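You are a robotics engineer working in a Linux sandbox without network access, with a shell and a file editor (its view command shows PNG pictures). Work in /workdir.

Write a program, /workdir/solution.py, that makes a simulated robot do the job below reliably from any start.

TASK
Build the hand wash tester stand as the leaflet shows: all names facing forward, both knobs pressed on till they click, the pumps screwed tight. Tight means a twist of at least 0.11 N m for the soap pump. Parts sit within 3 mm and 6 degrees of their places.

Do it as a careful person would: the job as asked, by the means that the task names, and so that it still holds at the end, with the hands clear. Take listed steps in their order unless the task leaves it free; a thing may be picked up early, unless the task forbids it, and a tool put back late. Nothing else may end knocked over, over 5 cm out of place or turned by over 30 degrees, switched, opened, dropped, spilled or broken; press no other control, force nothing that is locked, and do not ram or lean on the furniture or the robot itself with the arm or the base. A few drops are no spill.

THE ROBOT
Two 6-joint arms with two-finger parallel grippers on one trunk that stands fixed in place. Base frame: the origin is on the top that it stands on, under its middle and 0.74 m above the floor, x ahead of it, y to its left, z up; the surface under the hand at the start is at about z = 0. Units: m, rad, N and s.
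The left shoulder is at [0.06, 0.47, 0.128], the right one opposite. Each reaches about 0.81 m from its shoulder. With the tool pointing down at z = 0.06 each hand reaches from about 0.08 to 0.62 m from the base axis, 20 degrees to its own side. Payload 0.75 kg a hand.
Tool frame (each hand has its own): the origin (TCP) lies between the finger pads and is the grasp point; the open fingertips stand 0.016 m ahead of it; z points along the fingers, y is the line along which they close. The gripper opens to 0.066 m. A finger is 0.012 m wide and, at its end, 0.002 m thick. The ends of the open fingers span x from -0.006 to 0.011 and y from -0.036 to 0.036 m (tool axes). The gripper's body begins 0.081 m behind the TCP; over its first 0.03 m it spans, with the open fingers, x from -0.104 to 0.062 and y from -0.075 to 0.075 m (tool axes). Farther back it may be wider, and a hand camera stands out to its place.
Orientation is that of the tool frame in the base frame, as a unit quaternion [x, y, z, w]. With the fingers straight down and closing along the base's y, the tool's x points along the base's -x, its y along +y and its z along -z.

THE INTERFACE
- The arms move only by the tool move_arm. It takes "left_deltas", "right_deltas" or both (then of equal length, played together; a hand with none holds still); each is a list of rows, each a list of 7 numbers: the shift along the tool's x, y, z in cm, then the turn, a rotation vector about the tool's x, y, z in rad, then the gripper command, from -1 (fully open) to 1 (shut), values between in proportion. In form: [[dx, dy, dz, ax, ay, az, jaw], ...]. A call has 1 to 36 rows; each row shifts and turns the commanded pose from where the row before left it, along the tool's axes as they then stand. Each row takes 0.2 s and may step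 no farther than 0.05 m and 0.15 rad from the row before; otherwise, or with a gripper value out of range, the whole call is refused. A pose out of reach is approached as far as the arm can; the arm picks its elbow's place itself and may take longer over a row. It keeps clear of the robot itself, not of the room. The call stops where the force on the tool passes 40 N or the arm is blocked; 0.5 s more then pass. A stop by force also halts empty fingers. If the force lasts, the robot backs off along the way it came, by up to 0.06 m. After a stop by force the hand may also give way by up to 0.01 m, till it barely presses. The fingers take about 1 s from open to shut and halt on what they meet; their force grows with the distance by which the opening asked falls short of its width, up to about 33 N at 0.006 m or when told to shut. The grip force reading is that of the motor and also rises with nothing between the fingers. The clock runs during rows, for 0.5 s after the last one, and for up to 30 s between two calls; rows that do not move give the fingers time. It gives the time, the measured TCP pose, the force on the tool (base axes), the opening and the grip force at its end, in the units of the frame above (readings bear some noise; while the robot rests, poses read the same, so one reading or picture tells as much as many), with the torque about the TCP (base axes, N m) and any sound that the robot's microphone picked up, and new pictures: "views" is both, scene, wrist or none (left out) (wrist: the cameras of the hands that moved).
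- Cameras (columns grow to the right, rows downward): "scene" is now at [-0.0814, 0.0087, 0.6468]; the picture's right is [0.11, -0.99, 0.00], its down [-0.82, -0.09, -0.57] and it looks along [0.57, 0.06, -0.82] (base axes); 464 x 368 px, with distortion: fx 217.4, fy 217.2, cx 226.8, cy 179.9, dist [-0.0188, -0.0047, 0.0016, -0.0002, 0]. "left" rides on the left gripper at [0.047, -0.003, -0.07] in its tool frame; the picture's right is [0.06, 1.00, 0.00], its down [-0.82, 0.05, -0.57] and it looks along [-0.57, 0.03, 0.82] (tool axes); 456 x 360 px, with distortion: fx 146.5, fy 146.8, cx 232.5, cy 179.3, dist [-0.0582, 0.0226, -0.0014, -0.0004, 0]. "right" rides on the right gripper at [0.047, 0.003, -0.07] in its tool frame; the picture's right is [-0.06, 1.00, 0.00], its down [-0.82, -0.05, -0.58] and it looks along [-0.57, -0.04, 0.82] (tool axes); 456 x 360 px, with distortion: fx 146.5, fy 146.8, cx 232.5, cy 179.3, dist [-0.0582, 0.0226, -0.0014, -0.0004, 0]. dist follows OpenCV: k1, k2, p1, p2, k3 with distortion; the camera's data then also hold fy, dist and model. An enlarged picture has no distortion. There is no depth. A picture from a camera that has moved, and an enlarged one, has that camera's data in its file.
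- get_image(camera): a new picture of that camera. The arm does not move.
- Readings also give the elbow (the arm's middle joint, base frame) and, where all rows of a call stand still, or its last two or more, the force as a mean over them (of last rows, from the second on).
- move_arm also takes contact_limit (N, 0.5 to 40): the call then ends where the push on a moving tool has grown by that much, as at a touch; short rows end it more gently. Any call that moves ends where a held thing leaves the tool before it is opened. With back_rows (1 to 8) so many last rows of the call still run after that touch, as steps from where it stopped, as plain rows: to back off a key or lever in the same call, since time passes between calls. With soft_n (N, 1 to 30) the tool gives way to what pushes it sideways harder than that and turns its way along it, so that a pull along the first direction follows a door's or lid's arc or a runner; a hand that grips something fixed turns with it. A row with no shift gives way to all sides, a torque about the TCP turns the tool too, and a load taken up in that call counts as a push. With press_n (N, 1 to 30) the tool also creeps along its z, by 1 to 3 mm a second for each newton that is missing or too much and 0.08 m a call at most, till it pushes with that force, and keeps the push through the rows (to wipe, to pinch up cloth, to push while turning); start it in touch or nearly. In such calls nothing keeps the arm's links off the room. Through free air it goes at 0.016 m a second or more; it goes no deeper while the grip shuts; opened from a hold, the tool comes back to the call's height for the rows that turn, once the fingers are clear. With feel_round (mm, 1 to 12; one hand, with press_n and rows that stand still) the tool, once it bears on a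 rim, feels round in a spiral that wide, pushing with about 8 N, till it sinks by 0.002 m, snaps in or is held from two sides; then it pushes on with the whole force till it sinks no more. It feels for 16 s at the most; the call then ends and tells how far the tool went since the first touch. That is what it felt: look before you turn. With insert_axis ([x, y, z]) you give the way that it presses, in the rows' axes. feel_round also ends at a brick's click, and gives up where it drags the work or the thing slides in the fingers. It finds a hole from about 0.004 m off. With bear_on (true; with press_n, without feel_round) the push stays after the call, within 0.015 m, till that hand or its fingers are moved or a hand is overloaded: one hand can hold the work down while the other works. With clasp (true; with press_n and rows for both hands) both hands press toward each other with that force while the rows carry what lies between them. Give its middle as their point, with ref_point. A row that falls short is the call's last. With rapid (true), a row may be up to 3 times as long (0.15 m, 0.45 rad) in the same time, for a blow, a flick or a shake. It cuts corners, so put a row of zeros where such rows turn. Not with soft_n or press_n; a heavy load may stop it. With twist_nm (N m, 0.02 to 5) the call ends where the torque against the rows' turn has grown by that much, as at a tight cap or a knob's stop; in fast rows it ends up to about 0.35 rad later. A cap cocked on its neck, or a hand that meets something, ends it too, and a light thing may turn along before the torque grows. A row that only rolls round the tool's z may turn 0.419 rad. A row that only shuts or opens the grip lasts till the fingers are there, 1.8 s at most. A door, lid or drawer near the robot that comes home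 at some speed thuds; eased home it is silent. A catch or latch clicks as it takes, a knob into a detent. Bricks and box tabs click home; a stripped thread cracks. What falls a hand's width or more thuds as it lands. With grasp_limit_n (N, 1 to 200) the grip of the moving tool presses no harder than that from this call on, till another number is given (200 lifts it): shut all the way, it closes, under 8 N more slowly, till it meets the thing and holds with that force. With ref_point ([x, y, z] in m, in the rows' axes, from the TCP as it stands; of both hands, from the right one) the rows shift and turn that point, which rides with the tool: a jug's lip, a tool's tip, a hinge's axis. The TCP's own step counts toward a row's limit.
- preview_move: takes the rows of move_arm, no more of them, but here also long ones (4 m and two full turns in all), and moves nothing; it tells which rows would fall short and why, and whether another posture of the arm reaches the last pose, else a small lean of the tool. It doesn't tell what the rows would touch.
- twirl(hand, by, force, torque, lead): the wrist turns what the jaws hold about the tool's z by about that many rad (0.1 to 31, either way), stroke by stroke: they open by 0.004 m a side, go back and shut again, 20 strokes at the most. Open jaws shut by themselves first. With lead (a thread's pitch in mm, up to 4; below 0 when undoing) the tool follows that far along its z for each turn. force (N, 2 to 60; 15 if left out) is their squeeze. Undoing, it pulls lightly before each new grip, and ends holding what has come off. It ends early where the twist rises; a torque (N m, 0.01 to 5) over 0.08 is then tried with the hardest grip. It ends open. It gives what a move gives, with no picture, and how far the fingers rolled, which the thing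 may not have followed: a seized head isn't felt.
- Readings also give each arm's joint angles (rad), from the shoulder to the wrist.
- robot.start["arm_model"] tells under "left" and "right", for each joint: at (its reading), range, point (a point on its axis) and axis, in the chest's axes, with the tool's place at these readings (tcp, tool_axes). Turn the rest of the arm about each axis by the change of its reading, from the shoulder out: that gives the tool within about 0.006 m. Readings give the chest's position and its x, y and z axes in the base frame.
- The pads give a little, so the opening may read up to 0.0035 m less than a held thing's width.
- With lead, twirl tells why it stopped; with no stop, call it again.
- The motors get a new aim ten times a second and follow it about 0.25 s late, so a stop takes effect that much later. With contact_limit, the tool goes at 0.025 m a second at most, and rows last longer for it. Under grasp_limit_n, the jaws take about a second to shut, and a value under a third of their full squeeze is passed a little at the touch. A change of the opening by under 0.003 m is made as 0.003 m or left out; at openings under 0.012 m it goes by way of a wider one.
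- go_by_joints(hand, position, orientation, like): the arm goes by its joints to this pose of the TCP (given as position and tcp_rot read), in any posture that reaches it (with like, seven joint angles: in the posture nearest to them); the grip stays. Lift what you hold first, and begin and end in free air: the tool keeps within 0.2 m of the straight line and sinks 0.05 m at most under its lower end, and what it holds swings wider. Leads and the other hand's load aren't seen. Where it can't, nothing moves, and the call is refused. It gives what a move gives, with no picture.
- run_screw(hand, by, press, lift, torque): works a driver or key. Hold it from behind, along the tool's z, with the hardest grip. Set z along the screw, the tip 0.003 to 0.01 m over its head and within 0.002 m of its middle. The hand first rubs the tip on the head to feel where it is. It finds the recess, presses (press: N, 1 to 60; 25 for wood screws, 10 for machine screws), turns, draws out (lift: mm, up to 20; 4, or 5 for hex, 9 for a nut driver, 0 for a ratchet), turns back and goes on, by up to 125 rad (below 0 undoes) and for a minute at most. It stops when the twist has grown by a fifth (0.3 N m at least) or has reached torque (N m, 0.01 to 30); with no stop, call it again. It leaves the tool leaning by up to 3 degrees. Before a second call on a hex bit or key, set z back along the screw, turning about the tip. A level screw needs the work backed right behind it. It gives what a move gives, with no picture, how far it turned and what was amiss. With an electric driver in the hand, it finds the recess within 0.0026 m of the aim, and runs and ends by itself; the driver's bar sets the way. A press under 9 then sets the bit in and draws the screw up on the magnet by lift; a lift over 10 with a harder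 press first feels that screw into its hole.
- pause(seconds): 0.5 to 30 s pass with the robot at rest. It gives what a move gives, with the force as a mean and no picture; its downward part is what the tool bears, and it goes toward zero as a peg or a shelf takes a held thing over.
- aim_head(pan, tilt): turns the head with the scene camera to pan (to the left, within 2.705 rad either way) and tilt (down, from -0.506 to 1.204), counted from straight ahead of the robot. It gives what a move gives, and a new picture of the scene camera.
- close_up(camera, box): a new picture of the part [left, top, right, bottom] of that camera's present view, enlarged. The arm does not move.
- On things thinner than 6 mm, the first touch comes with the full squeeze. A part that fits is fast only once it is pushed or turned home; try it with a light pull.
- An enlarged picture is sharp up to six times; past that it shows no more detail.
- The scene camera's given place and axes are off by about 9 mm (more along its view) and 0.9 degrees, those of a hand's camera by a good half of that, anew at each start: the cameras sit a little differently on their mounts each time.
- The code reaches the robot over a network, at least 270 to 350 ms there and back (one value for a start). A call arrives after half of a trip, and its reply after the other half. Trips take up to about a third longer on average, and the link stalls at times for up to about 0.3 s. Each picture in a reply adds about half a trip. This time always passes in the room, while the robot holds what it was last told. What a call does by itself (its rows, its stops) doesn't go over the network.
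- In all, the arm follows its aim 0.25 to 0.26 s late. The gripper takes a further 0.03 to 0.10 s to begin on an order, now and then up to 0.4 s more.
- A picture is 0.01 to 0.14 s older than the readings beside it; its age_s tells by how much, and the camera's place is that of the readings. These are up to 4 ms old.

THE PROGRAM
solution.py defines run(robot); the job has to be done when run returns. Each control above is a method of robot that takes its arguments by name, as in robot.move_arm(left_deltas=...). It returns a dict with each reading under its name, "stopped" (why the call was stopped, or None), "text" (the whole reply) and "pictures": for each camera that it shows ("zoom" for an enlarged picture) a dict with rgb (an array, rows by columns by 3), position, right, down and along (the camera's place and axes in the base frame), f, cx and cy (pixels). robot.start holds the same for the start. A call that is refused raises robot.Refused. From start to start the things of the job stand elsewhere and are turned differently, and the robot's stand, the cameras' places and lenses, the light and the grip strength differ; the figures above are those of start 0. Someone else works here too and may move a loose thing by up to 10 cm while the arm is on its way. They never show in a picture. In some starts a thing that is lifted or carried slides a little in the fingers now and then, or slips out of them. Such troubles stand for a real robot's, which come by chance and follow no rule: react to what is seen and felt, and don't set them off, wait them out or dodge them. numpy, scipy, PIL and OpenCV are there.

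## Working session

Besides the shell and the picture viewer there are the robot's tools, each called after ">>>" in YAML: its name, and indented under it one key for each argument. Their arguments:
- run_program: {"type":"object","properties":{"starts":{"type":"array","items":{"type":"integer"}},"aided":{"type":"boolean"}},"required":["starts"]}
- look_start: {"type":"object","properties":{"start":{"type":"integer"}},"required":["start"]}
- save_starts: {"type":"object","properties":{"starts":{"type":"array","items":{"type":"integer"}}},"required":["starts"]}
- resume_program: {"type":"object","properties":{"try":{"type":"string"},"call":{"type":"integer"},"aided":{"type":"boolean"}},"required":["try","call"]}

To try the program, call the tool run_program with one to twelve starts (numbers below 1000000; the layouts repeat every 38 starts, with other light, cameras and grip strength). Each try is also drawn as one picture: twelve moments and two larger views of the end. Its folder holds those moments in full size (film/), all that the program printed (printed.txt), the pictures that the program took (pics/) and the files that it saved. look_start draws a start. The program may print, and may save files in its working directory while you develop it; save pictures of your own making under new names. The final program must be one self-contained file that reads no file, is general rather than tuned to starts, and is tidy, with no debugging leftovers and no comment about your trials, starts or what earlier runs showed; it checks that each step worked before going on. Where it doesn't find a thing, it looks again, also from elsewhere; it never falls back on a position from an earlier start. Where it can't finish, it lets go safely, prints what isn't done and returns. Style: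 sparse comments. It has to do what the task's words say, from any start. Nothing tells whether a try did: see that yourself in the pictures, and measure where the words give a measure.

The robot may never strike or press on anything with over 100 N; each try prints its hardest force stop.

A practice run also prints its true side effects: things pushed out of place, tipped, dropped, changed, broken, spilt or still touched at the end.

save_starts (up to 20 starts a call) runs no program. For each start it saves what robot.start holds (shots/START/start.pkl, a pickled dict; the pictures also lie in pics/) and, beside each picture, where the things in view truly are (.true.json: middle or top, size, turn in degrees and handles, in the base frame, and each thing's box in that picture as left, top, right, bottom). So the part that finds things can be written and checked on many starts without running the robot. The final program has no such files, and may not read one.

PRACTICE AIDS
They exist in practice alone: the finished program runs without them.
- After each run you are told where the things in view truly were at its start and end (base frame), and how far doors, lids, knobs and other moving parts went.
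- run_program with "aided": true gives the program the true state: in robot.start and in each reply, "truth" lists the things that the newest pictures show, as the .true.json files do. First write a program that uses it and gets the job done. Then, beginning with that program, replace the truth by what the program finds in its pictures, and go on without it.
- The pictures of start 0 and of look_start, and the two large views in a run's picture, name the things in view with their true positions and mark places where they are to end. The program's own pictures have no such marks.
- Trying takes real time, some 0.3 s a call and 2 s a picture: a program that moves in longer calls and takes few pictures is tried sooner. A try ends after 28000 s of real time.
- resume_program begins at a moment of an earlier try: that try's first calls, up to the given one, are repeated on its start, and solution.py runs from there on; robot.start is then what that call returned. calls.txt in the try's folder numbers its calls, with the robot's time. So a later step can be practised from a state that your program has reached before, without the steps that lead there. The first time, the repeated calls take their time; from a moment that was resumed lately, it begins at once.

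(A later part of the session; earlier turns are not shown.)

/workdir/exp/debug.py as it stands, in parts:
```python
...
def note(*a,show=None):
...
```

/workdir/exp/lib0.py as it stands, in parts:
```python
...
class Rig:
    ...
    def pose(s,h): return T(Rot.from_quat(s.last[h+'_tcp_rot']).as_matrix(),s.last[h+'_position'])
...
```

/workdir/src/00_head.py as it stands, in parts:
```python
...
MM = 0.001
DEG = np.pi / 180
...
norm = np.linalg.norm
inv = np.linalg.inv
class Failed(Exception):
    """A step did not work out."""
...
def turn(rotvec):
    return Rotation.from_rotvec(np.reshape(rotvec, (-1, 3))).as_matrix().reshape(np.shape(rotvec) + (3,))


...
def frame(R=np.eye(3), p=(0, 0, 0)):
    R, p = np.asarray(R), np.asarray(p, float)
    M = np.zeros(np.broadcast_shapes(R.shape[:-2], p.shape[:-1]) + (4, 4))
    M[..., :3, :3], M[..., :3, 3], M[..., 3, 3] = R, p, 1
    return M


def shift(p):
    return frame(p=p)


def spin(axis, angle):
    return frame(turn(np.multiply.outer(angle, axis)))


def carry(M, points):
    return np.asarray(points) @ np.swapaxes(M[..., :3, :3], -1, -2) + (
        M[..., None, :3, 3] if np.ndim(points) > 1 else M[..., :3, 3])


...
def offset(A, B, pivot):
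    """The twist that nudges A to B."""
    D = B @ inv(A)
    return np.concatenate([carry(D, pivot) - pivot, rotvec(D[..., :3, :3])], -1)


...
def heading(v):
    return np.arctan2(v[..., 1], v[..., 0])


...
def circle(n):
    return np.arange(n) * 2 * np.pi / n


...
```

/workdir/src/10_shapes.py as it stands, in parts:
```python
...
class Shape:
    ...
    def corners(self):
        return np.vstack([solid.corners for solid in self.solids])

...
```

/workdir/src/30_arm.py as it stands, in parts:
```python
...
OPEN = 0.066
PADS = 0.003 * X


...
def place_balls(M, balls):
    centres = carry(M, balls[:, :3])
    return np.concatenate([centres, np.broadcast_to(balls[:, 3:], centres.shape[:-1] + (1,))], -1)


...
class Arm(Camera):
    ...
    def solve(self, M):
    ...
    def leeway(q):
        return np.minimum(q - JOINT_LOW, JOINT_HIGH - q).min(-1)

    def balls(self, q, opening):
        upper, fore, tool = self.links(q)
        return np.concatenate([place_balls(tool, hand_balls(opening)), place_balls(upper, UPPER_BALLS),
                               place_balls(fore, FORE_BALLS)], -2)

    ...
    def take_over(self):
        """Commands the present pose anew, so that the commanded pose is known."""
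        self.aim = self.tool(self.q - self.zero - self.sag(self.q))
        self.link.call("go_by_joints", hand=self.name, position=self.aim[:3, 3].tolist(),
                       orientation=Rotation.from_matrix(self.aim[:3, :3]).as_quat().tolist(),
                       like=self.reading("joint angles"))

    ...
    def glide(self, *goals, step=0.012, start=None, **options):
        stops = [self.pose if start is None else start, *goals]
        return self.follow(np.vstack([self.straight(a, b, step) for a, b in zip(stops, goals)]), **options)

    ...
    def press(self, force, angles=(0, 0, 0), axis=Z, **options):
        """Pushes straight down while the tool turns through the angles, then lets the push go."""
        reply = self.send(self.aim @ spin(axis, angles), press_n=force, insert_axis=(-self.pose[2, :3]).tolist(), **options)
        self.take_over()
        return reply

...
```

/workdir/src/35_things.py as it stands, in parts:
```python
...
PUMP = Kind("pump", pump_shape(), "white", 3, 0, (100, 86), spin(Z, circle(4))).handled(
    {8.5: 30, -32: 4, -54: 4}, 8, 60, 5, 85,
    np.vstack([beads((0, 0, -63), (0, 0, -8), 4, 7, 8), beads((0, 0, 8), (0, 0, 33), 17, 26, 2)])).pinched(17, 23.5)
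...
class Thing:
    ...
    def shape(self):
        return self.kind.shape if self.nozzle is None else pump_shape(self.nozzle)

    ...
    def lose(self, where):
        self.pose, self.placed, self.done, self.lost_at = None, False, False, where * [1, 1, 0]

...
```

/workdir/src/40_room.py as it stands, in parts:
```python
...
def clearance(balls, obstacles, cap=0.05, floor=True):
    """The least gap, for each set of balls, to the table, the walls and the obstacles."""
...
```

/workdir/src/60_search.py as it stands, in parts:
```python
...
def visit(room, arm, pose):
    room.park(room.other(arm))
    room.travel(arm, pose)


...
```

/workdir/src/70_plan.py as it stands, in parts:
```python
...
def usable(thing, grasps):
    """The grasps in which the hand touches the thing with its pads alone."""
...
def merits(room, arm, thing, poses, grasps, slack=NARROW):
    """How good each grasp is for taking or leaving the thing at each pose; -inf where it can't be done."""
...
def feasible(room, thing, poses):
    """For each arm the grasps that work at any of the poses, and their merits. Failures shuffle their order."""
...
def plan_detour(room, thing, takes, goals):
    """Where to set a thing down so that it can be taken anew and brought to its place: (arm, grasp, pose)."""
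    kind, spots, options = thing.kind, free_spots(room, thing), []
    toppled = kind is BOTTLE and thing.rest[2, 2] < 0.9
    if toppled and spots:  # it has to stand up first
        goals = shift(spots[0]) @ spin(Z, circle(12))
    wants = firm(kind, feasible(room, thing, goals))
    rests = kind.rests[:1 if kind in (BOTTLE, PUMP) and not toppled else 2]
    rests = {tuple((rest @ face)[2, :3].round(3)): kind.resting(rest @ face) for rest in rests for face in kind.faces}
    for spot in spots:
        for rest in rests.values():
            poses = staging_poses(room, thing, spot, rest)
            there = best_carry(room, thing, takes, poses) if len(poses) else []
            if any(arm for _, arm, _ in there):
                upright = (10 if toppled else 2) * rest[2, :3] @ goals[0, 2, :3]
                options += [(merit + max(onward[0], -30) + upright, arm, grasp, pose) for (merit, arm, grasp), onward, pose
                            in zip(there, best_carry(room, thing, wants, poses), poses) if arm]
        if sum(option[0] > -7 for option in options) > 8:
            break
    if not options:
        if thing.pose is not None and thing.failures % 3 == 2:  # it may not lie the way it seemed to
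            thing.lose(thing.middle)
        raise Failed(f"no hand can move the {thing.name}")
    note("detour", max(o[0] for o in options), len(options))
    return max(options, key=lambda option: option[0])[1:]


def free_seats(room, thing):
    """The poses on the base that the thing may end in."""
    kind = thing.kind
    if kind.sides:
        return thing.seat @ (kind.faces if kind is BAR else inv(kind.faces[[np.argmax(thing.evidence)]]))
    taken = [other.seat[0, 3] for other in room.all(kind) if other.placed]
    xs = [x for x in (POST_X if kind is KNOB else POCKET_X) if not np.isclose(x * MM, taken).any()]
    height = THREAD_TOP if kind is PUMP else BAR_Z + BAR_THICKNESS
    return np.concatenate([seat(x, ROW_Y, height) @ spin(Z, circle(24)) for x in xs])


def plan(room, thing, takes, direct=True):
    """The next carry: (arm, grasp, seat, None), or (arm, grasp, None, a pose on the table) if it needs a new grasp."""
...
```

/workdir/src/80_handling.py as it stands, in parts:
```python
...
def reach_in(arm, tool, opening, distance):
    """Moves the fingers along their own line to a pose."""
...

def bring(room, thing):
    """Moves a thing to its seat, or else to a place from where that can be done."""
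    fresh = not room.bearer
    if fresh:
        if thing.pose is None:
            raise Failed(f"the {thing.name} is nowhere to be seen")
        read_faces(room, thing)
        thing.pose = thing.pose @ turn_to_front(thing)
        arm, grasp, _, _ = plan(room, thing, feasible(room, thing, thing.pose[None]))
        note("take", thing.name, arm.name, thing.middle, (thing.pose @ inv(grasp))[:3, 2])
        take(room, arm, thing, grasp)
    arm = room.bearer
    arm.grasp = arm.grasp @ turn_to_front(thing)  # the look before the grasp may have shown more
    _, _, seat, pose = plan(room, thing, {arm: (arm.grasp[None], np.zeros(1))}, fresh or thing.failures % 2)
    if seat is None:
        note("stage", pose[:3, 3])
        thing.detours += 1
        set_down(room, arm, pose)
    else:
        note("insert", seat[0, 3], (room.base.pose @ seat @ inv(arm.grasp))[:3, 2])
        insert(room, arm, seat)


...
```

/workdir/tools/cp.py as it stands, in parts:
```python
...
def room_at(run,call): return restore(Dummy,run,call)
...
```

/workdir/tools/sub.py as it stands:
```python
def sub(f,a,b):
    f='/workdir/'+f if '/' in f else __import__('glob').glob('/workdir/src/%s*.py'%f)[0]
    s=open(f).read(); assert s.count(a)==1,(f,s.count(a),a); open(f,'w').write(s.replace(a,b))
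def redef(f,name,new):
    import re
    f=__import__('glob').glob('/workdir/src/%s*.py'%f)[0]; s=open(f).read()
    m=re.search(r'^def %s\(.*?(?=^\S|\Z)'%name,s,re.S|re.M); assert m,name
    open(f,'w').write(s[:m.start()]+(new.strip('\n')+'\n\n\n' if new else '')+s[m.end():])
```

```bash
cd /workdir && cat runs/053_start513/debug.txt | cut -c1-260 | head -80; ls runs/053_start513; cat runs/052_start503/debug.txt | cut -c1-260 | head -60
```

```text
[74 834s]#1 base 0.843 471 [ 0.05 -0.17  1.05  0.11  0.16  0.  ] [0.62 0.26 0.93 0.32 0.35 0.27]
[80 834s] spot bar [(0.72, 1), (0.6, 0), (0.51, 0)]
[81 834s]#2 measure bar 0.698 0.748 [ 1.01  0.6  -1.42  4.    2.48  3.81]
[83 872s] decided bar True [-0.05, 0.47, 0.54] [419.76  78.    12.62] [-0.02  0.43  0.9 ]
[83 872s]#3 measure bar 0.908 0.926 [ 0.02  0.07 -0.22 -0.19  0.32  0.01]
[83 872s] CHECKPOINT 83
[83 872s] FAILED no hand can move the bar (array([419.78,  78.07,  12.4 ]), array([ 0.36,  0.85, -0.39, -0.93,  0.32, -0.17, -0.01,  0.43,  0.9 ])) True [-0. -0.]
[89 884s]#4 base 0.865 463 [ 0.02  0.01 -0.12  0.02 -0.01  0.  ] [0.62 0.26 0.93 0.32 0.35 0.27]
[89 884s] CHECKPOINT 89
[89 884s] FAILED no hand can move the bar (array([419.78,  78.07,  12.4 ]), array([ 0.36,  0.85, -0.39, -0.93,  0.32, -0.17, -0.01,  0.43,  0.9 ])) True [-0. -0.]
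[92 887s]#5 base 0.865 463 [ 0.04  0.1   0.03 -0.02  0.01 -0.01] [0.62 0.26 0.93 0.32 0.35 0.27]
[92 887s] CHECKPOINT 92
[92 887s] FAILED no hand can move the bar None True [-0. -0.]
[95 890s]#6 base 0.869 465 [-0.06 -0.11  0.12 -0.01 -0.    0.02] [0.62 0.26 0.93 0.32 0.35 0.27]
[101 890s] spot bar [(0.73, 1), (0.52, 0), (0.57, 0)]
[102 890s]#7 measure bar 0.697 0.745 [ 1.14  0.56 -1.56  3.89  2.44  3.72]
[104 932s] decided bar False [-0.08, 0.0, 0.38] [421.02  76.87  13.48] [ 0.02 -0.    1.  ]
[104 932s]#8 measure bar 0.719 0.767 [-0.16  0.34  0.4  -0.54 -0.17 -0.  ]
[104 932s] CHECKPOINT 104
[104 932s] take bar left [0.42 0.08 0.01] [-0.    0.01 -1.  ]
[107 946s]#9 measure bar 0.626 0.74 [-2.77  0.33  1.81 -0.33 -0.11 -0.2 ]
[109 952s] at grasp [ 1.61 -1.66  0.67 -0.24 -0.07  0.06]
[110 954s] gripped bar 0.0 21.0
[110 954s] FAILED the fingers missed the bar (array([418.09,  77.53,  15.69]), array([-0.35, -0.94,  0.  ,  0.94, -0.35,  0.  , -0.  ,  0.  ,  1.  ])) False [-0. -0.]
[116 965s]#10 base 0.873 467 [-0.14 -0.22  0.04 -0.04 -0.01  0.03] [0.61 0.26 0.93 0.32 0.35 0.27]
[117 965s]#11 measure bar 0.855 0.555 [-13.32  -4.9   -1.45   0.24   0.26  -7.21]
[117 965s] CHECKPOINT 117
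[117 965s] take bar left [0.4  0.07 0.01] [-0.04  0.17 -0.98]
[119 971s]#12 measure bar 0.896 0.764 [ 2.3  -0.06 -1.72  0.22 -0.11  1.77]
[121 977s] at grasp [ 0.9  -1.06  2.38 -0.29 -0.12 -0.37]
[122 979s] gripped bar 39.4 33.0
[124 981s]#13 held bar 1.0 167 [ 0.29 -0.22  1.98 -0.13  2.1  -0.44]
[124 981s] insert 0.0 [ 0.01 -0.14 -0.99]
[126 989s]#14 held bar 0.91 152 [-0.    0.07  0.11 -0.02  0.03  0.05]
[126 989s]#15 base 0.748 89 [-0.28 -0.15  0.16 -0.   -0.06  0.08] [0.4  0.38 0.86 0.33 0.38 0.26]
[128 992s]#16 held bar 0.928 155 [-0.03  0.   -0.01 -0.01  0.02  0.01]
[128 992s]#17 base 0.855 100 [ 0.08  0.1   0.14 -0.02 -0.01  0.18] [0.36 0.37 0.8  0.32 0.37 0.23]
[129 996s] before [-0.57 -0.03 12.51 -0.13  0.17  0.09]
[131 1000s] felt [ 0.17 -1.57 -0.61 -1.21 -0.48 -0.66] 39.4
[135 1006s]#18 base 0.804 377 [-0.22 -0.16 -0.27  0.16 -0.12 -0.32] [0.1  0.22 0.3  0.19 0.16 0.07]
[136 1006s]#19 seated bar 0.975 0.665 [ 0.09 -0.38  0.13  0.11  0.   -0.09]
[138 1011s]#20 base 0.835 474 [ 0.44  0.26  1.3  -0.12  0.14 -0.03] [0.62 0.32 0.93 0.33 0.35 0.27]
[138 1011s] CHECKPOINT 138
[138 1011s] CHECKPOINT 138
calls.txt
cp_104.pkl
cp_117.pkl
cp_138.pkl
cp_83.pkl
cp_89.pkl
cp_92.pkl
debug.txt
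film
film.png
fits
pics
printed.txt
solution.py
[75 679s]#1 base 0.851 457 [ 0.11 -1.33  0.93 -0.04  0.03  0.18] [0.56 0.2  1.   0.28 0.28 0.13]
[81 679s] spot green tile [(1.0, 1), (1.0, 1), (1.0, 1)]
[82 679s]#2 measure green tile 1.0 0.511 [ 0.32  0.23 -0.64  0.77 -0.24  0.25]
[82 679s]   face 1 0.894 1.72 0.436
[82 679s]   face 3 0.893 1.779 0.005
[84 707s] decided green tile False [0.46, 0.46, 0.46, 0.54] [227.27  44.14  31.73] [ 0. -0.  1.]
[84 707s]#3 measure green tile 0.742 0.505 [-0.43 -0.66 -0.7  -0.01 -0.02  0.27]
[84 707s]   face 0 0.537 3.376 0.016
[84 707s] CHECKPOINT 84
[87 721s]#4 measure green tile 0.857 0.531 [-1.67  6.6   0.27 -0.02 -0.    0.13]
[87 721s]   face 1 0.365 3.026 0.53
[87 721s] FAILED no hand can move the green tile (array([225.17,  50.09,  31.3 ]), array([ 1.  ,  0.01, -0.  , -0.01,  1.  ,  0.  ,  0.  , -0.  ,  1.  ])) False [1.5 0.  0.  0. ]
[91 730s]#5 base 0.864 419 [ 0.01 -0.17  0.16 -0.02  0.01  0.02] [0.57 0.21 1.   0.28 0.27 0.14]
[91 730s] CHECKPOINT 91
[91 730s] FAILED no hand can move the green tile (array([225.17,  50.09,  31.3 ]), array([ 1.  ,  0.01, -0.  , -0.01,  1.  ,  0.  ,  0.  , -0.  ,  1.  ])) False [1.5 0.  0.  0. ]
[94 733s]#6 base 0.862 418 [-0.01 -0.03 -0.01 -0.02 -0.    0.01] [0.57 0.21 1.   0.28 0.28 0.14]
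[94 733s] CHECKPOINT 94
[94 733s] FAILED no hand can move the green tile None False [1.5 0.  0.  0. ]
[97 737s]#7 base 0.847 426 [ 0.03 -0.15 -0.15  0.02 -0.03  0.02] [0.57 0.21 1.   0.28 0.27 0.13]
[103 737s] spot green tile [(1.0, 1), (0.89, 0), (1.0, 1)]
[104 737s]#8 measure green tile 1.0 0.511 [ 0.31  0.24 -0.71  0.77 -0.05  0.28]
[104 737s]   face 1 0.895 1.721 0.438
[104 737s]   face 3 0.893 1.779 0.005
[106 764s] decided green tile True [0.8, 0.8, 0.8, 0.8] [222.41  44.38  34.35] [ 0.01  1.   -0.  ]
[106 764s]#9 measure green tile 0.907 0.467 [-0.85 -0.02 -0.06  1.81 -3.29 -1.57]
[106 764s]   face 1 0.762 3.688 0.429
[106 764s]   face 3 0.748 3.011 0.004
[106 764s] CHECKPOINT 106
[106 764s] FAILED no hand can move the green tile (array([221.57,  44.36,  34.29]), array([-1.  ,  0.07, -0.04,  0.04,  0.03, -1.  , -0.07, -1.  , -0.04])) True [1.5 0.  0.  0. ]
[110 775s]#10 base 0.862 418 [-0.    0.09  0.12 -0.02  0.02 -0.02] [0.57 0.21 1.   0.28 0.28 0.14]
[110 775s] CHECKPOINT 110
[110 775s] FAILED no hand can move the green tile (array([221.57,  44.36,  34.29]), array([-1.  ,  0.07, -0.04,  0.04,  0.03, -1.  , -0.07, -1.  , -0.04])) True [1.5 0.  0.  0. ]
[113 778s]#11 base 0.87 422 [-0.04  0.06 -0.05  0.01  0.   -0.  ] [0.57 0.21 1.   0.28 0.28 0.14]
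[113 778s] CHECKPOINT 113
[113 778s] FAILED no hand can move the green tile None True [1.5 0.  0.  0. ]
[115 781s] CHECKPOINT 115
```

```bash
cd /workdir && cat src/20_vision.py; cat exp/debug.py
```

```text
# ---------------------------------------------------------------- fitting shapes to pictures

HUES = {"wood": (31, 10), "yellow": (50, 8), "green": (141, 30), "purple": (263, 22), "pink": (340, 17)}
REVERSED = {"white": 0.6, "metal": 1}  # worth of an outline where the thing is darker than its ground


def balanced(rgb):
    """The picture scaled so that the grey table top comes out near 1 in each channel."""
    image = rgb.astype(np.float32)
    smooth = cv2.blur(image, (5, 5))[::3, ::3].reshape(-1, 3) + 1
    level = smooth.mean(1)
    cast = smooth / level[:, None]
    grey = (level > 45) & (np.abs(cast[:, 1] - 1.02) < 0.05) & (np.abs(cast[:, 2] - cast[:, 0] - 0.15) < 0.45)
    if grey.sum() < 50:
        return image / 110
    return image / (np.median(cast[grey], 0) * np.median(level[grey])).astype(np.float32)


class View:
    """A picture with its lens, and the best known pose of its camera."""

    def __init__(self, picture):
        self.rgb = balanced(picture["rgb"])
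        self.size = np.array(self.rgb.shape[1::-1])
        self.focal = np.array([picture["f"], picture.get("fy", picture["f"])])
        self.centre = np.array([picture["cx"], picture["cy"]]) - 0.5
        self.dist = np.array(picture.get("dist", np.zeros(5)), float)
        axes = np.array([picture["right"], picture["down"], picture["along"]]).T
        self.pose = self.given = frame(turn(rotvec(axes)), picture["position"])
        self.fingers = []
        self.maps = {}
        self.raw = picture  # note(

    @cached_property
    def soft(self):
        return cv2.GaussianBlur(self.rgb, (0, 0), 1.2)

    @cached_property
    def grain(self):
        """The usual strength of an edge that is nothing but noise."""
        slope = norm(ndimage.gaussian_filter(self.rgb, (1.5, 1, 0), (0, 1, 0)), axis=2)
        return np.percentile(slope[self.soft[..., 1] >= min(0.4, self.soft[..., 1].max())], 35)

    def pixels(self, local):
        depth = np.maximum(local[..., 2], 1e-3)
        x, y = np.clip(local[..., 0] / depth, -4, 4), np.clip(local[..., 1] / depth, -4, 4)
        if self.dist.any():
            k1, k2, p1, p2, _ = self.dist
            r = x * x + y * y
            k = 1 + r * (k1 + k2 * r)
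            x, y = x * k + 2 * p1 * x * y + p2 * (r + 2 * x * x), y * k + p1 * (r + 2 * y * y) + 2 * p2 * x * y
        return np.stack([x, y], -1) * self.focal + self.centre

    def project(self, points):
        return self.pixels(carry(inv(self.pose), points))

    def inside(self, uv, margin=2):
        return np.all((uv >= margin) & (uv <= self.size - 1 - margin), -1)

    def tone(self, name):
        """How much each pixel looks like the named material, from 0 to about 1."""
        if name not in self.maps:
            smooth = cv2.GaussianBlur(self.rgb, (0, 0), 0.9)
            hue, saturation, value = cv2.split(cv2.cvtColor(smooth + 0.02, cv2.COLOR_RGB2HSV))
            if name in HUES:
                middle, width = HUES[name]
                tone = np.exp(-(((hue - middle + 180) % 360 - 180) / width) ** 4)
                tone *= np.clip(saturation / 0.2 - 0.6, 0, 1) * np.clip(value / 0.12 - 0.8, 0, 1)
                if name == "wood":
                    bright = np.percentile(value[tone > 0.5], 80) if (tone > 0.5).any() else 1
                    tone *= np.minimum(value / bright, 1.2)
            elif name == "black":
                tone = np.clip((0.7 - value) / 0.45, 0, 1.3)
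            else:
                tone = smooth.min(2) * np.clip(2 - saturation / 0.2, 0, 1)
            self.maps[name] = tone.astype(np.float32)
        return self.maps[name]


def sample(image, uv):
    uv = uv.astype(np.float32)
    return cv2.remap(image, uv[..., 0], uv[..., 1], cv2.INTER_LINEAR, borderMode=cv2.BORDER_REPLICATE)


def hidden(points, eyes, screens):
    """Which lines of sight are cut by one of the (solid, pose) pairs."""
    points, eyes = np.broadcast_arrays(np.atleast_2d(points), eyes)
    rays, cut = unit(eyes - points), np.zeros(len(points), bool)
    for solid, pose in screens:
        to_centre = carry(pose, solid.centre) - points
        near = np.sum(to_centre ** 2, 1) - np.sum(to_centre * rays, 1) ** 2 < (solid.radius + MM) ** 2
        if near.any():
            cut[near] |= solid.hides(carry(inv(pose), points[near]), carry(inv(pose), eyes[near]), MM)
    return cut


class Guess:
    """A pose that may be off by about `spread` (three shifts, three turns) along `axes`."""

    def __init__(self, pose, spread=(0,) * 6, pivot=None, axes=np.eye(3)):
        self.start = pose
        self.pivot = pose[:3, 3] if pivot is None else pivot
        self.spread = np.kron(np.eye(2), axes) * np.multiply(spread, [MM] * 3 + [DEG] * 3)
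        self.u = np.zeros(6)
        self.covariance = self.spread @ self.spread.T

    def at(self, u):
        return nudge(self.start, u @ self.spread.T, self.pivot)

    @property
    def pose(self):
        return self.at(self.u)


class Sight:
    """One shape as one view shows it. `screens` are (solid, pose) pairs that may hide it."""

    def __init__(self, view, shape, tone, thing, camera=None, screens=()):
        self.view, self.shape, self.tone, self.thing = view, shape, view.tone(tone), thing
        self.coloured, self.reversed = tone in COLOURS, REVERSED.get(tone, -1)
        self.camera = camera or Guess(view.pose)
        self.screens = list(screens)
        self.share = self.count = self.cover = 0
        self.tone_name = tone  # note(

    def pixels(self, points, thing=None, camera=None):
        thing = self.thing.pose if thing is None else thing
        camera = self.camera.pose if camera is None else camera
        return self.view.pixels(carry(inv(camera) @ thing, points))

    def varied(self, points, guess, u):
        pose = guess.at(u)
        return self.pixels(points, pose if guess is self.thing else None, pose if guess is self.camera else None)

    def shows(self, points):
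        thing, camera = self.thing.pose, self.camera.pose
        screens = self.screens + [(solid, camera @ pose) for solid, pose in self.view.fingers]
        return (self.view.inside(self.pixels(points)) & (carry(inv(camera) @ thing, points)[:, 2] > 0.01)
                & ~hidden(carry(thing, points), camera[:3, 3], screens))

    def choose(self):
        """Picks the edge samples that should be visible."""
        index, points, out, outline = self.shape.seen_from(carry(inv(self.thing.pose), self.camera.pose[:3, 3]))
        keep = self.shows(points)
        self.cover = keep.sum() / max(len(keep), 1)
        uv = self.pixels(points)
        tangent = self.pixels(points + 0.2 * MM * self.shape.along[index]) - uv
        if keep.any():  # thin out the edges that look short
            keep &= norm(tangent, axis=1) > index * 0.618 % 1 * 0.8 * np.median(norm(tangent[keep], axis=1))
        self.index, self.points, self.outline = index[keep], points[keep], outline[keep]
        self.uv, self.tangent = uv[keep], unit(tangent[keep])
        self.normal = self.tangent[:, ::-1] * [1, -1]
        outward = np.sum((self.pixels(self.points + MM * out[keep]) - self.uv) * self.normal, 1)
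        self.normal[outward < 0] *= -1
        self.scale = np.abs(outward) + 1e-6
        return len(self.index) >= 6

    def contrast(self, uv, blur):
        """How well the outline, placed at uv, parts the shape's material from the rest."""
        tone = cv2.GaussianBlur(self.tone, (0, 0), blur)
        uv, step = uv[:, self.outline], self.normal[self.outline] * (blur + 1)
        rise = sample(tone, uv - step) - sample(tone, uv + step)
        if self.reversed > 0:
            step = step[:, ::-1] * [1, -1]
            rise = 2 * (np.maximum(rise, -self.reversed * rise) - np.abs(sample(tone, uv - step) - sample(tone, uv + step)))
        return np.tanh(rise * self.view.inside(uv) / 0.3).sum(1) / max(self.outline.sum(), 1)

    def seek(self, guess, grain, draws=1200):
        """Coarse search over one guess; `grain` is the size of the shape's features in mm."""
        rng = np.random.default_rng(0)
        best, width, score = guess.u[None], 1.3, [0]
        for blur in (1, 0.7, 0.5, 0.3):
            if not self.choose() or not self.outline.any():
                return 0
            tries = best[rng.integers(len(best), size=draws)] + rng.normal(0, width, (draws, 6))
            tries[:len(best)] = best
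            score = self.contrast(self.varied(self.points, guess, tries), max(0.8, blur * grain * np.median(self.scale)))
            best = tries[np.argsort(0.002 * np.sum(tries ** 2, 1) - score)[:8]]
            guess.u, width, draws = best[0], width * (0.25 if blur == 1 else 0.5), 400
        return max(score)

    def aligned(self, uv):
        """Whether the picture's edges at uv, a row for each sample, run the way that the shape's do."""
        across, along = (norm(sample(self.view.soft, uv + d[:, None]) - sample(self.view.soft, uv - d[:, None]), axis=2)
                         for d in (self.normal, self.tangent))
        return np.clip(2.5 - 4 * along / (across + 0.01), 0, 1)

    def match(self, reach):
        """Finds the picture's edge within `reach` mm of each sample."""
        if not self.choose():
            self.found, self.weight, self.edges = self.uv, np.zeros(len(self.uv)), np.full((len(self.uv), 1), np.inf)
            return
        span = np.clip(reach * self.scale, 2.5, 30)
        steps = np.arange(-int(span.max()) - 4, int(span.max()) + 5)
        line = self.uv[:, None] + steps[:, None] * self.normal[:, None]
        side = (self.tangent * np.clip(self.scale * self.shape.step / 5, 0.5, 2)[:, None])[:, None]
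        colour = sum(sample(self.view.rgb, line + k * side) for k in range(-2, 3)) / 5
        if self.coloured:
            light = colour[:, len(steps) // 2 - 4:len(steps) // 2].mean((1, 2), keepdims=True)
            colour = (colour - 0.9 * self.outline[:, None, None] * colour.mean(2, keepdims=True)) / (0.08 + 0.5 * light)
        tone = sum(sample(self.tone, line + k * side) for k in (-1.5, 0, 1.5)) / 3
        strength = norm(ndimage.gaussian_filter1d(colour, 1.0, axis=1, order=1), axis=2)
        before, here, after = strength[:, 2:-4], strength[:, 3:-3], strength[:, 4:-2]
        inner, outer = tone[:, :-6], tone[:, 6:]
        crease = 2 * np.minimum(inner, outer) - 1 if self.coloured else inner + outer
        fitting = np.where(self.outline[:, None], (inner - outer) / 0.3, crease).clip(max(self.reversed, 0), 1)
        quality = np.minimum(here / 0.04, 1 + here) * fitting * ((here >= before) & (here > after))
        if self.reversed > 0:
            quality *= self.aligned(line[:, 3:-3]) * (here > 5 * self.view.grain)
        places = steps[3:-3] + np.clip(0.5 * (before - after) / np.minimum(before - 2 * here + after, -1e-9), -0.5, 0.5)
        best = np.arange(len(line)), np.argmax(quality * np.maximum(1 - 0.6 * (places / span[:, None]) ** 2, 0), 1)
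        self.found = self.uv + places[best][:, None] * self.normal
        self.weight = np.clip(quality[best] * 1.5 - 0.1, 0, 1) * np.where(self.outline, 1, 0.3)
        self.edges = np.where(quality > np.where(self.outline, 0.14, 0.29)[:, None], places - places[best][:, None], np.inf)

    def misses(self, uv):
        return np.sum((uv - self.found) * self.normal, -1)


def fit(sights, reaches=(3, 2, 1.2, 0.8)):
    """Moves all guesses till the shapes' edges lie on those in the pictures."""
    guesses = list({id(g): g for s in sights for g in (s.thing, s.camera) if g.spread.any()}.values())
    size = 6 * len(guesses)
    for reach in reaches:
        for sight in sights:
            sight.match(reach)
        for strictness in (1, 0.6, 0.4):
            hessian, slope = np.eye(size), np.concatenate([g.u for g in guesses])
            for sight in sights:
                miss = sight.misses(sight.pixels(sight.points))
                jacobian = np.zeros((size, len(miss)))
                for i, g in enumerate(guesses):
                    if g is sight.thing or g is sight.camera:
                        moved = sight.varied(sight.points, g, g.u + 1e-3 * np.eye(6))
                        jacobian[6 * i:6 * i + 6] = (sight.misses(moved) - miss) / 1e-3
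                tolerance = np.maximum(strictness * reach * sight.scale, 0.6)
                weight = sight.weight / (1 + (miss / tolerance) ** 2) ** 2 / (1 + (0.5 * sight.scale) ** 2)
                hessian += (jacobian * weight) @ jacobian.T
                slope += jacobian @ (weight * miss)
            for g, step in zip(guesses, np.linalg.solve(hessian, slope).reshape(-1, 6)):
                g.u = g.u - step
    covariance = inv(hessian)
    for i, g in enumerate(guesses):
        g.covariance = g.spread @ covariance[6 * i:6 * i + 6, 6 * i:6 * i + 6] @ g.spread.T
    for sight in sights:
        miss = np.abs(sight.misses(sight.pixels(sight.points))[:, None] - sight.edges).min(1)
        sight.good = miss < np.maximum(1.0, 0.6 * sight.scale)
        sight.count = np.sum(sight.good & sight.outline)
        sight.share = sight.count / max(sight.outline.sum(), 1)
        sight.score = (sight.count + sight.good.sum()) / max(sight.outline.sum() + len(miss), 1)


def fit_from_many(sight, tries=16):
    """The best of several fits: from the sight's guess as it stands, then from others within its spread."""
    rng, fits = np.random.default_rng(0), []
    for k in range(tries):
        trial = copy(sight)
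        trial.thing = copy(sight.thing)
        if k:
            trial.thing.u = rng.uniform(-1, 1, 6) * min(k - 1, 1 + k / tries)
        fit([trial])
        fits.append(trial)
        if trial.score > 0.86:
            break
    return max(fits, key=lambda trial: trial.score - 0.006 * np.sum(trial.thing.u ** 2))


import pickle, time, os
np.set_printoptions(precision=2,suppress=True,linewidth=220)
U6=np.array([MM]*3+[DEG]*3)
LOG=[]; _out=open('debug.txt','w'); _now=[0,0]; TRUTH={}; _n=[0]; _t0=time.time()
def note(*a,show=None):
    tag=''
    if show:
        _n[0]+=1; tag='#%d'%_n[0]; im=(np.clip(show[0].view.rgb/2,0,1)**0.7*255).astype(np.uint8)
        for si in show:
            if not len(getattr(si,'points',[])): continue
            uv=si.pixels(si.points); good=getattr(si,'good',[])
            if len(good)!=len(uv): good=np.ones(len(uv),bool)
            for p,g in zip(uv,good): cv2.circle(im,tuple(int(x) for x in np.clip(p*16,-1e5,1e5)),9,(0,255,0) if g else (255,0,0),-1,cv2.LINE_AA,4)
        cv2.putText(im,tag+' '+' '.join(x for x in a if isinstance(x,str)),(2,12),0,.45,(255,255,0))
        os.makedirs('fits',exist_ok=True); si=show[0]; v=si.view
        if hasattr(v,'raw'): pickle.dump(dict(a=a,raw=dict(v.raw,rgb=cv2.imencode('.png',v.raw['rgb'])[1]),pose=v.pose,tool=getattr(v,'tool',None),fingers=[(x.corners,p) for x,p in v.fingers],tone=si.tone_name,guess=si.thing.__dict__,screens=[(x.corners,p) for x,p in si.screens],truth=TRUTH.get('now')),open('fits/%03d.pkl'%_n[0],'wb'))
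        cv2.imwrite('fits/%03d.jpg'%_n[0],im[...,::-1],[1,93])
    print('[%d %.0fs]'%tuple(_now)+tag,*[round(float(x),3) if isinstance(x,(float,np.floating)) else x for x in a],file=_out,flush=True)
_call=Link.call
def _logged(self,name,**k):
    _now[0]+=1
    r=_call(self,name,**k); _now[1]=self.state['time_s']
    if 'truth' in r: TRUTH['now']=r['truth']; TRUTH.setdefault('all',{}).update({(t['name'],*t['centre']):t for t in r['truth']})
    extra=[l for l in r['text'].split('\n') if not l.startswith(('left_','right_','chest','head pan','time_s','left joints allow','right joints allow')) and 'times; it has' not in l and l.strip()]
    if extra and name not in('get_image','go_by_joints','aim_head'): note('   >>',name,{a:b for a,b in k.items() if 'deltas' not in a and a!='insert_axis'},' | '.join(extra).replace('; the commanded pose is now the measured one','.').replace('it sank and bears again, or is held from two sides','SANK').replace(' tool went since the first touch',''))
    return r
Link.call=_logged
def frozen(x):
    if isinstance(x,View): return dict(x.__dict__,rgb=x.rgb.astype(np.float16),fingers=[(s.corners,p) for s,p in x.fingers],maps={},raw=None)
    return type(x)(frozen(y) for y in x) if isinstance(x,(list,tuple)) else x
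def dump(room):
    pickle.dump(dict(log=frozen(LOG),truth=list(TRUTH.get('all',{}).values()),things=[(t.name,t.pose,t.evidence) for t in room.things]),open('log.pkl','wb'))
    note('real time',time.time()-_t0,'cpu',time.process_time())
_AK=('zero','mount','nominal_mount','aim','jaw','bias','grasp','wide','origin')
def checkpoint(room):
    th=[{k:v for k,v in t.__dict__.items() if k!='kind'} for t in room.things]
    arms=[dict({k:frozen(getattr(a,k)) for k in _AK},held=room.things.index(a.held) if a.held else None) for a in room.arms]
    pickle.dump((th,arms,room.head.error,frozen(room.head.wide)),open('cp_%d.pkl'%_now[0],'wb')); note('CHECKPOINT',_now[0])
def thawed(d):
    v=View.__new__(View); v.__dict__.update(d); v.rgb=v.rgb.astype(np.float32); v.fingers=[(Solid(c),p) for c,p in d['fingers']]; v.maps={}; return v
def restore(robot,run,call):
    th,arms,err,wide=pickle.load(open('/workdir/runs/%s/cp_%d.pkl'%(run,call),'rb'))
    class R: start=pickle.load(open('/workdir/shots/4/start.pkl','rb'))
    room=Room(R); room.link.robot=robot; room.link.state=robot.start; _now[0]=call
    room.link.call('pause',seconds=.5); room.unseen=[]; room.ready=True
    for t,d in zip(room.things,th): t.__dict__.update(d)
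    for a,d in zip(room.arms,arms): a.__dict__.update(d); a.wide=thawed(d['wide']); a.held=None if d['held'] is None else room.things[d['held']]
    room.head.error,room.head.wide=err,thawed(wide)
    return room
def pump_truth(room,t):
    if 'now' not in TRUTH: return ''
    r=room.link.call('get_image',camera='scene')
    x=min([x for x in r['truth'] if 'pump' in x['name']],key=lambda x:norm(np.array(x['centre'])-t.middle)); return x['centre'],x['yaw'],x['tilt']
def finale(room):
    checkpoint(room)
    if room.base.pose is not None:
        v=room.head.shoot(carry(room.base.pose,cage(160,55,0,140,0,2)[:,:3]),0); cv2.imwrite('end.png',v.raw['rgb'][...,::-1])
    note('END real',time.time()-_t0,'cpu',time.process_time())
```

```bash
cd /workdir && python - <<'E'
import cv2,numpy as np
ims=[cv2.imread('runs/052_start503/fits/%03d.jpg'%n) for n in (2,3,4,9)]+[cv2.imread('runs/053_start513/fits/%03d.jpg'%n) for n in (2,3,8,9,12)]
ims=[cv2.resize(i,(456,360)) for i in ims]
rows=[np.hstack(ims[i:i+3]) for i in (0,3,6)]
cv2.imwrite('view/a.png',np.vstack(rows))
E
```

```text
(no output)
```

View /workdir/view/a.png

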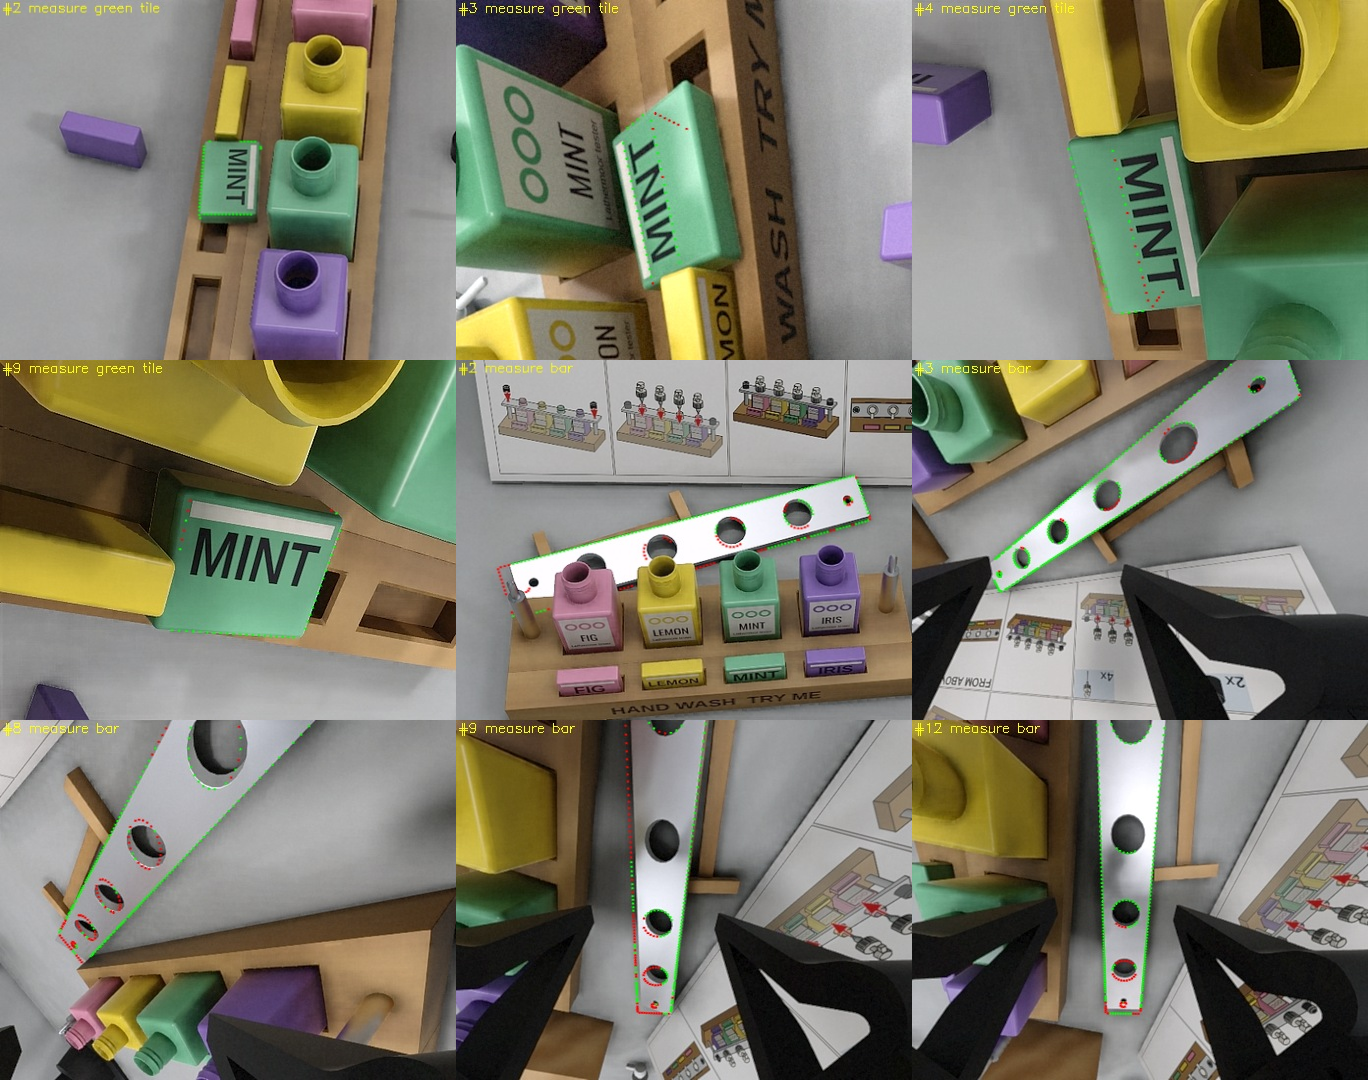

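```bash
cd /workdir && cat > exp/t30.py <<'E'
exec(open('/workdir/tools/cp.py').read())
for run,c,name in (('052_start503',110,'green tile'),('052_start503',91,'green tile'),('053_start513',89,'bar')):
    room=room_at(run,c); P=next(t for t in room.things if t.name==name)
    print(run,c,'base',room.base.pose[:3,3]/MM,heading(room.base.pose[:3,0])/DEG,'thing',P.middle/MM,'in base',carry(inv(room.base.pose),P.middle)/MM,P.crooked,P.failures)
    print([ (t.name,(t.middle/MM).round()) for t in room.things if t.pose is not None and not t.placed])
    t0=time.process_time(); w=feasible(room,P,P.pose[None]); print({a.name:len(x[0]) for a,x in w.items()},time.process_time()-t0)
E
python exp/t30.py; sed -n 1,60p src/50_calibration.py | grep -n "def viewpoints" -A14
```

```text
052_start503 110 base [234.82  13.44   1.08] 175.24264930811523 thing [221.57  44.36  34.29] in base [ 15.77 -29.7   33.23] True 4
[('base', array([235.,  13.,  50.])), ('leaflet', array([637., -20., 130.])), ('pump holder', array([ 376., -260.,   40.])), ('bar rest', array([447.,   0.,   6.])), ('bar', array([447.,   0.,  15.])), ('green tile', array([222.,  44.,  34.])), ('purple tile', array([259., 118.,  15.])), ('knob', array([  98., -133.,    9.])), ('knob', array([259., -86.,   9.])), ('pump', array([ 150., -279.,   20.])), ('pump', array([ 203., -127.,   20.])), ('pump', array([ 468., -201.,   20.])), ('pump', array([ 513., -302.,   20.]))]
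{'left': 0, 'right': 0} 0.06548471499999997
052_start503 91 base [234.81  13.46   1.05] 175.23271083343406 thing [225.17  50.09  31.3 ] in base [ 12.65 -35.7   30.25] False 1
[('base', array([235.,  13.,  50.])), ('leaflet', array([637., -20., 130.])), ('pump holder', array([ 376., -260.,   40.])), ('bar rest', array([447.,   0.,   6.])), ('bar', array([447.,   0.,  15.])), ('green tile', array([225.,  50.,  31.])), ('purple tile', array([259., 118.,  15.])), ('knob', array([  98., -133.,    9.])), ('knob', array([259., -86.,   9.])), ('pump', array([ 150., -279.,   20.])), ('pump', array([ 203., -127.,   20.])), ('pump', array([ 468., -201.,   20.])), ('pump', array([ 513., -302.,   20.]))]
{'left': 0, 'right': 0} 0.12961868999999993
053_start513 89 base [314.11  57.6    0.04] -84.24323002309646 thing [419.78  78.07  12.4 ] in base [ -9.8  107.16  12.6 ] True 1
[('base', array([314.,  58.,  49.])), ('leaflet', array([612.,  55., 130.])), ('pump holder', array([ 379., -185.,   40.])), ('bar rest', array([438.,  48.,   6.])), ('bar', array([420.,  78.,  12.])), ('knob', array([212., -58.,   9.])), ('knob', array([ 416., -304.,    9.])), ('pump', array([ 319., -211.,   62.])), ('pump', array([ 183., -216.,   20.])), ('pump', array([ 194., -343.,   20.])), ('pump', array([ 527., -273.,   20.]))]
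{'left': 0, 'right': 0} 0.02679003000000002
27:def viewpoints(target, distances, count, tilt=1.1, seed=0):
28-    """Random tool poses whose camera has the target in clear view, beside the fingers."""
29-    rng = np.random.default_rng(seed)
30-    lean, roll = rng.uniform(-np.pi, np.pi, (2, count))
31-    poses = spin(Z, lean) @ spin(Y, np.pi - rng.uniform(0, tilt, count)) @ spin(Z, roll)
32-    ahead = np.outer(rng.uniform(*distances, count), unit(np.array([-0.12, 0, 1]))) + [0.047, 0, -0.07]
33-    return shift(target) @ poses @ shift(-ahead)
34-
35-
36-def calibration_poses(room, arm, target, count):
37-    poses = viewpoints(target, (0.22, 0.42), 4000, seed=room.base.failures)
38-    q = arm.solve(poses)
39-    q = q[(arm.leeway(q) > 0.2) & (poses[:, 2, 3] > 0.19) & (np.abs(q[:, 3]) < 1.6)]
40-    q = q[room.transit_gap(arm, q) > 0.04]
41-    chosen = [arm.q]
```

```bash
cd /workdir && python - <<'E'
exec(open('/workdir/tools/sub.py').read())
sub('30','''PADS = 0.003 * X
''','''PADS, TIPS = 0.003 * X, 0.004 * X + 0.016 * Z
''')
sub('70','''        if thing.pose is not None and thing.failures % 3 == 2:  # it may not lie the way it seemed to
            thing.lose(thing.middle)
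''','')
sub('70','''def free_seats(room, thing):''','''def plan_drag(room, thing):
    """How to drag a thing to where it is easier to take: (arm, pose of the shut fingers on its top, shift)."""
    kind, obstacles, rng = thing.kind, room.obstacles(thing), np.random.default_rng(thing.failures)
    line = carry(thing.pose, kind.holds[0] if kind is PUMP else kind.middle) + np.outer(np.arange(50) * MM, Z)
    top = line[np.min([solid.gap(carry(inv(thing.pose), line)) for solid in kind.shape.solids], 0) < 0][-1]
    leans = rng.normal(0, 0.3, (200, 3)) * [1, 1, 0]
    tools = frame(turn(leans), top) @ spin(Z, circle(200)) @ spin(Y, np.pi) @ shift(-TIPS)
    grasps, options = usable(thing, kind.grasps), []
    for length, direction in itertools.product((0.02, 0.035, 0.05), spin(Z, circle(16))[:, :3, 0]):
        steps = shift(np.outer(np.linspace(0, length, 6), direction))
        gaps = clearance(place_balls(steps @ thing.pose, kind.balls), obstacles, floor=False)
        if gaps.min() < min(gaps[0], 0) - 1.5 * MM:
            continue
        ease = max(merits(room, arm, thing, steps[-1:] @ thing.pose, grasps).max() for arm in room.arms)
        for arm in room.arms:
            q = arm.solve(np.concatenate([[tools @ shift(-0.04 * Z)], steps[:, None] @ tools]))
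            gap = clearance(arm.balls(q, 0), obstacles, 0.012).min(0)
            free = np.flatnonzero((gap > 0.002) & (arm.leeway(q).min(0) > 0.1) & (np.ptp(q, axis=0).max(1) < 0.7))
            merit = max(ease, -8) + 100 * gaps[-1] - 30 * length + rng.normal(0, 0.3) + 200 * gap - 3 * norm(leans, axis=1)
            options += [(merit[k], arm, tools[k], length * direction) for k in free]
    if not options:
        raise Failed(f"no hand can drag the {thing.name} free")
    return max(options, key=lambda option: option[0])[1:]


def free_seats(room, thing):''')
sub('80','''def bring(room, thing):''','''def drag(room, thing):
    """Presses the fingertips lightly on a thing that no hand can take, and draws it away from its neighbours."""
    arm, tool, way = plan_drag(room, thing)
    note("drag", thing.name, arm.name, way / MM, tool[:3, 2])
    arm.jaw = 0.002
    visit(room, arm, tool @ shift(-0.045 * Z))
    reach_in(arm, shift(0.004 * Z) @ tool, 0.002, 0.035)
    arm.press(3)
    note("touch", offset(tool, arm.pose, tool[:3, 3]) / U6)
    arm.glide(shift(way) @ arm.pose, step=0.003, press_n=4, insert_axis=(-arm.pose[2, :3]).tolist())
    arm.take_over()
    note("dragged", offset(tool, arm.pose, tool[:3, 3]) / U6)
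    arm.glide(shift(0.01 * Z) @ arm.pose, shift(0.01 * Z) @ arm.pose @ shift(-0.04 * Z))


def plan_take(room, thing):
    """The arm and the grasp. A thing that goes on resisting is dragged free, if it lies low, and looked for anew."""
    try:
        return plan(room, thing, feasible(room, thing, thing.pose[None]))[:2]
    except Failed:
        if thing.failures % 3 == 2:
            with suppress(Failed):
                if thing.dropped and np.ptp(thing.corners[:, 2]) < 0.07:
                    drag(room, thing)
            thing.lose(thing.middle)
        raise


def bring(room, thing):''')
sub('80','''        arm, grasp, _, _ = plan(room, thing, feasible(room, thing, thing.pose[None]))
''','''        arm, grasp = plan_take(room, thing)
''')
E
cat >> exp/t30.py <<'E'
    t0=time.process_time(); arm,tool,way=plan_drag(room,P); print('DRAG',arm.name,tool[:3,3]/MM,tool[:3,2],'way',way/MM,'in base',way@room.base.pose[:3,:3]/MM,time.process_time()-t0)
    P.pose=shift(way)@P.pose; w=feasible(room,P,P.pose[None]); print({a.name:len(x[0]) for a,x in w.items()})
E
python exp/t30.py | grep -v "^\[("
```

```text
052_start503 110 base [234.82  13.44   1.08] 175.24264930811523 thing [221.57  44.36  34.29] in base [ 15.77 -29.7   33.23] True 4
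{'left': 0, 'right': 0} 0.07145539200000006
DRAG left [221.47  49.69  55.9 ] [ 0.01 -0.08 -1.  ] way [-19.13  46.19   0.  ] in base [ 22.9  -44.45   0.02] 3.093731671
{'left': 62, 'right': 16}
052_start503 91 base [234.81  13.46   1.05] 175.23271083343406 thing [225.17  50.09  31.3 ] in base [ 12.65 -35.7   30.25] False 1
{'left': 0, 'right': 0} 0.129516089
DRAG left [226.71  53.64  62.33] [-0.    0.01 -1.  ] way [-19.13  46.19   0.  ] in base [ 22.91 -44.44   0.  ] 12.409833947
{'left': 134, 'right': 21}
053_start513 89 base [314.11  57.6    0.04] -84.24323002309646 thing [419.78  78.07  12.4 ] in base [ -9.8  107.16  12.6 ] True 1
{'left': 0, 'right': 0} 0.029035058999998142Traceback (most recent call last):
  File "/workdir/exp/t30.py", line 7, in <module>
    t0=time.process_time(); arm,tool,way=plan_drag(room,P); print('DRAG',arm.name,tool[:3,3]/MM,tool[:3,2],'way',way/MM,'in base',way@room.base.pose[:3,:3]/MM,time.process_time()-t0)
                                         ~~~~~~~~~^^^^^^^^
  File "/workdir/src/70_plan.py", line 151, in plan_drag
    raise Failed(f"no hand can drag the {thing.name} free")
Failed: no hand can drag the bar free
```

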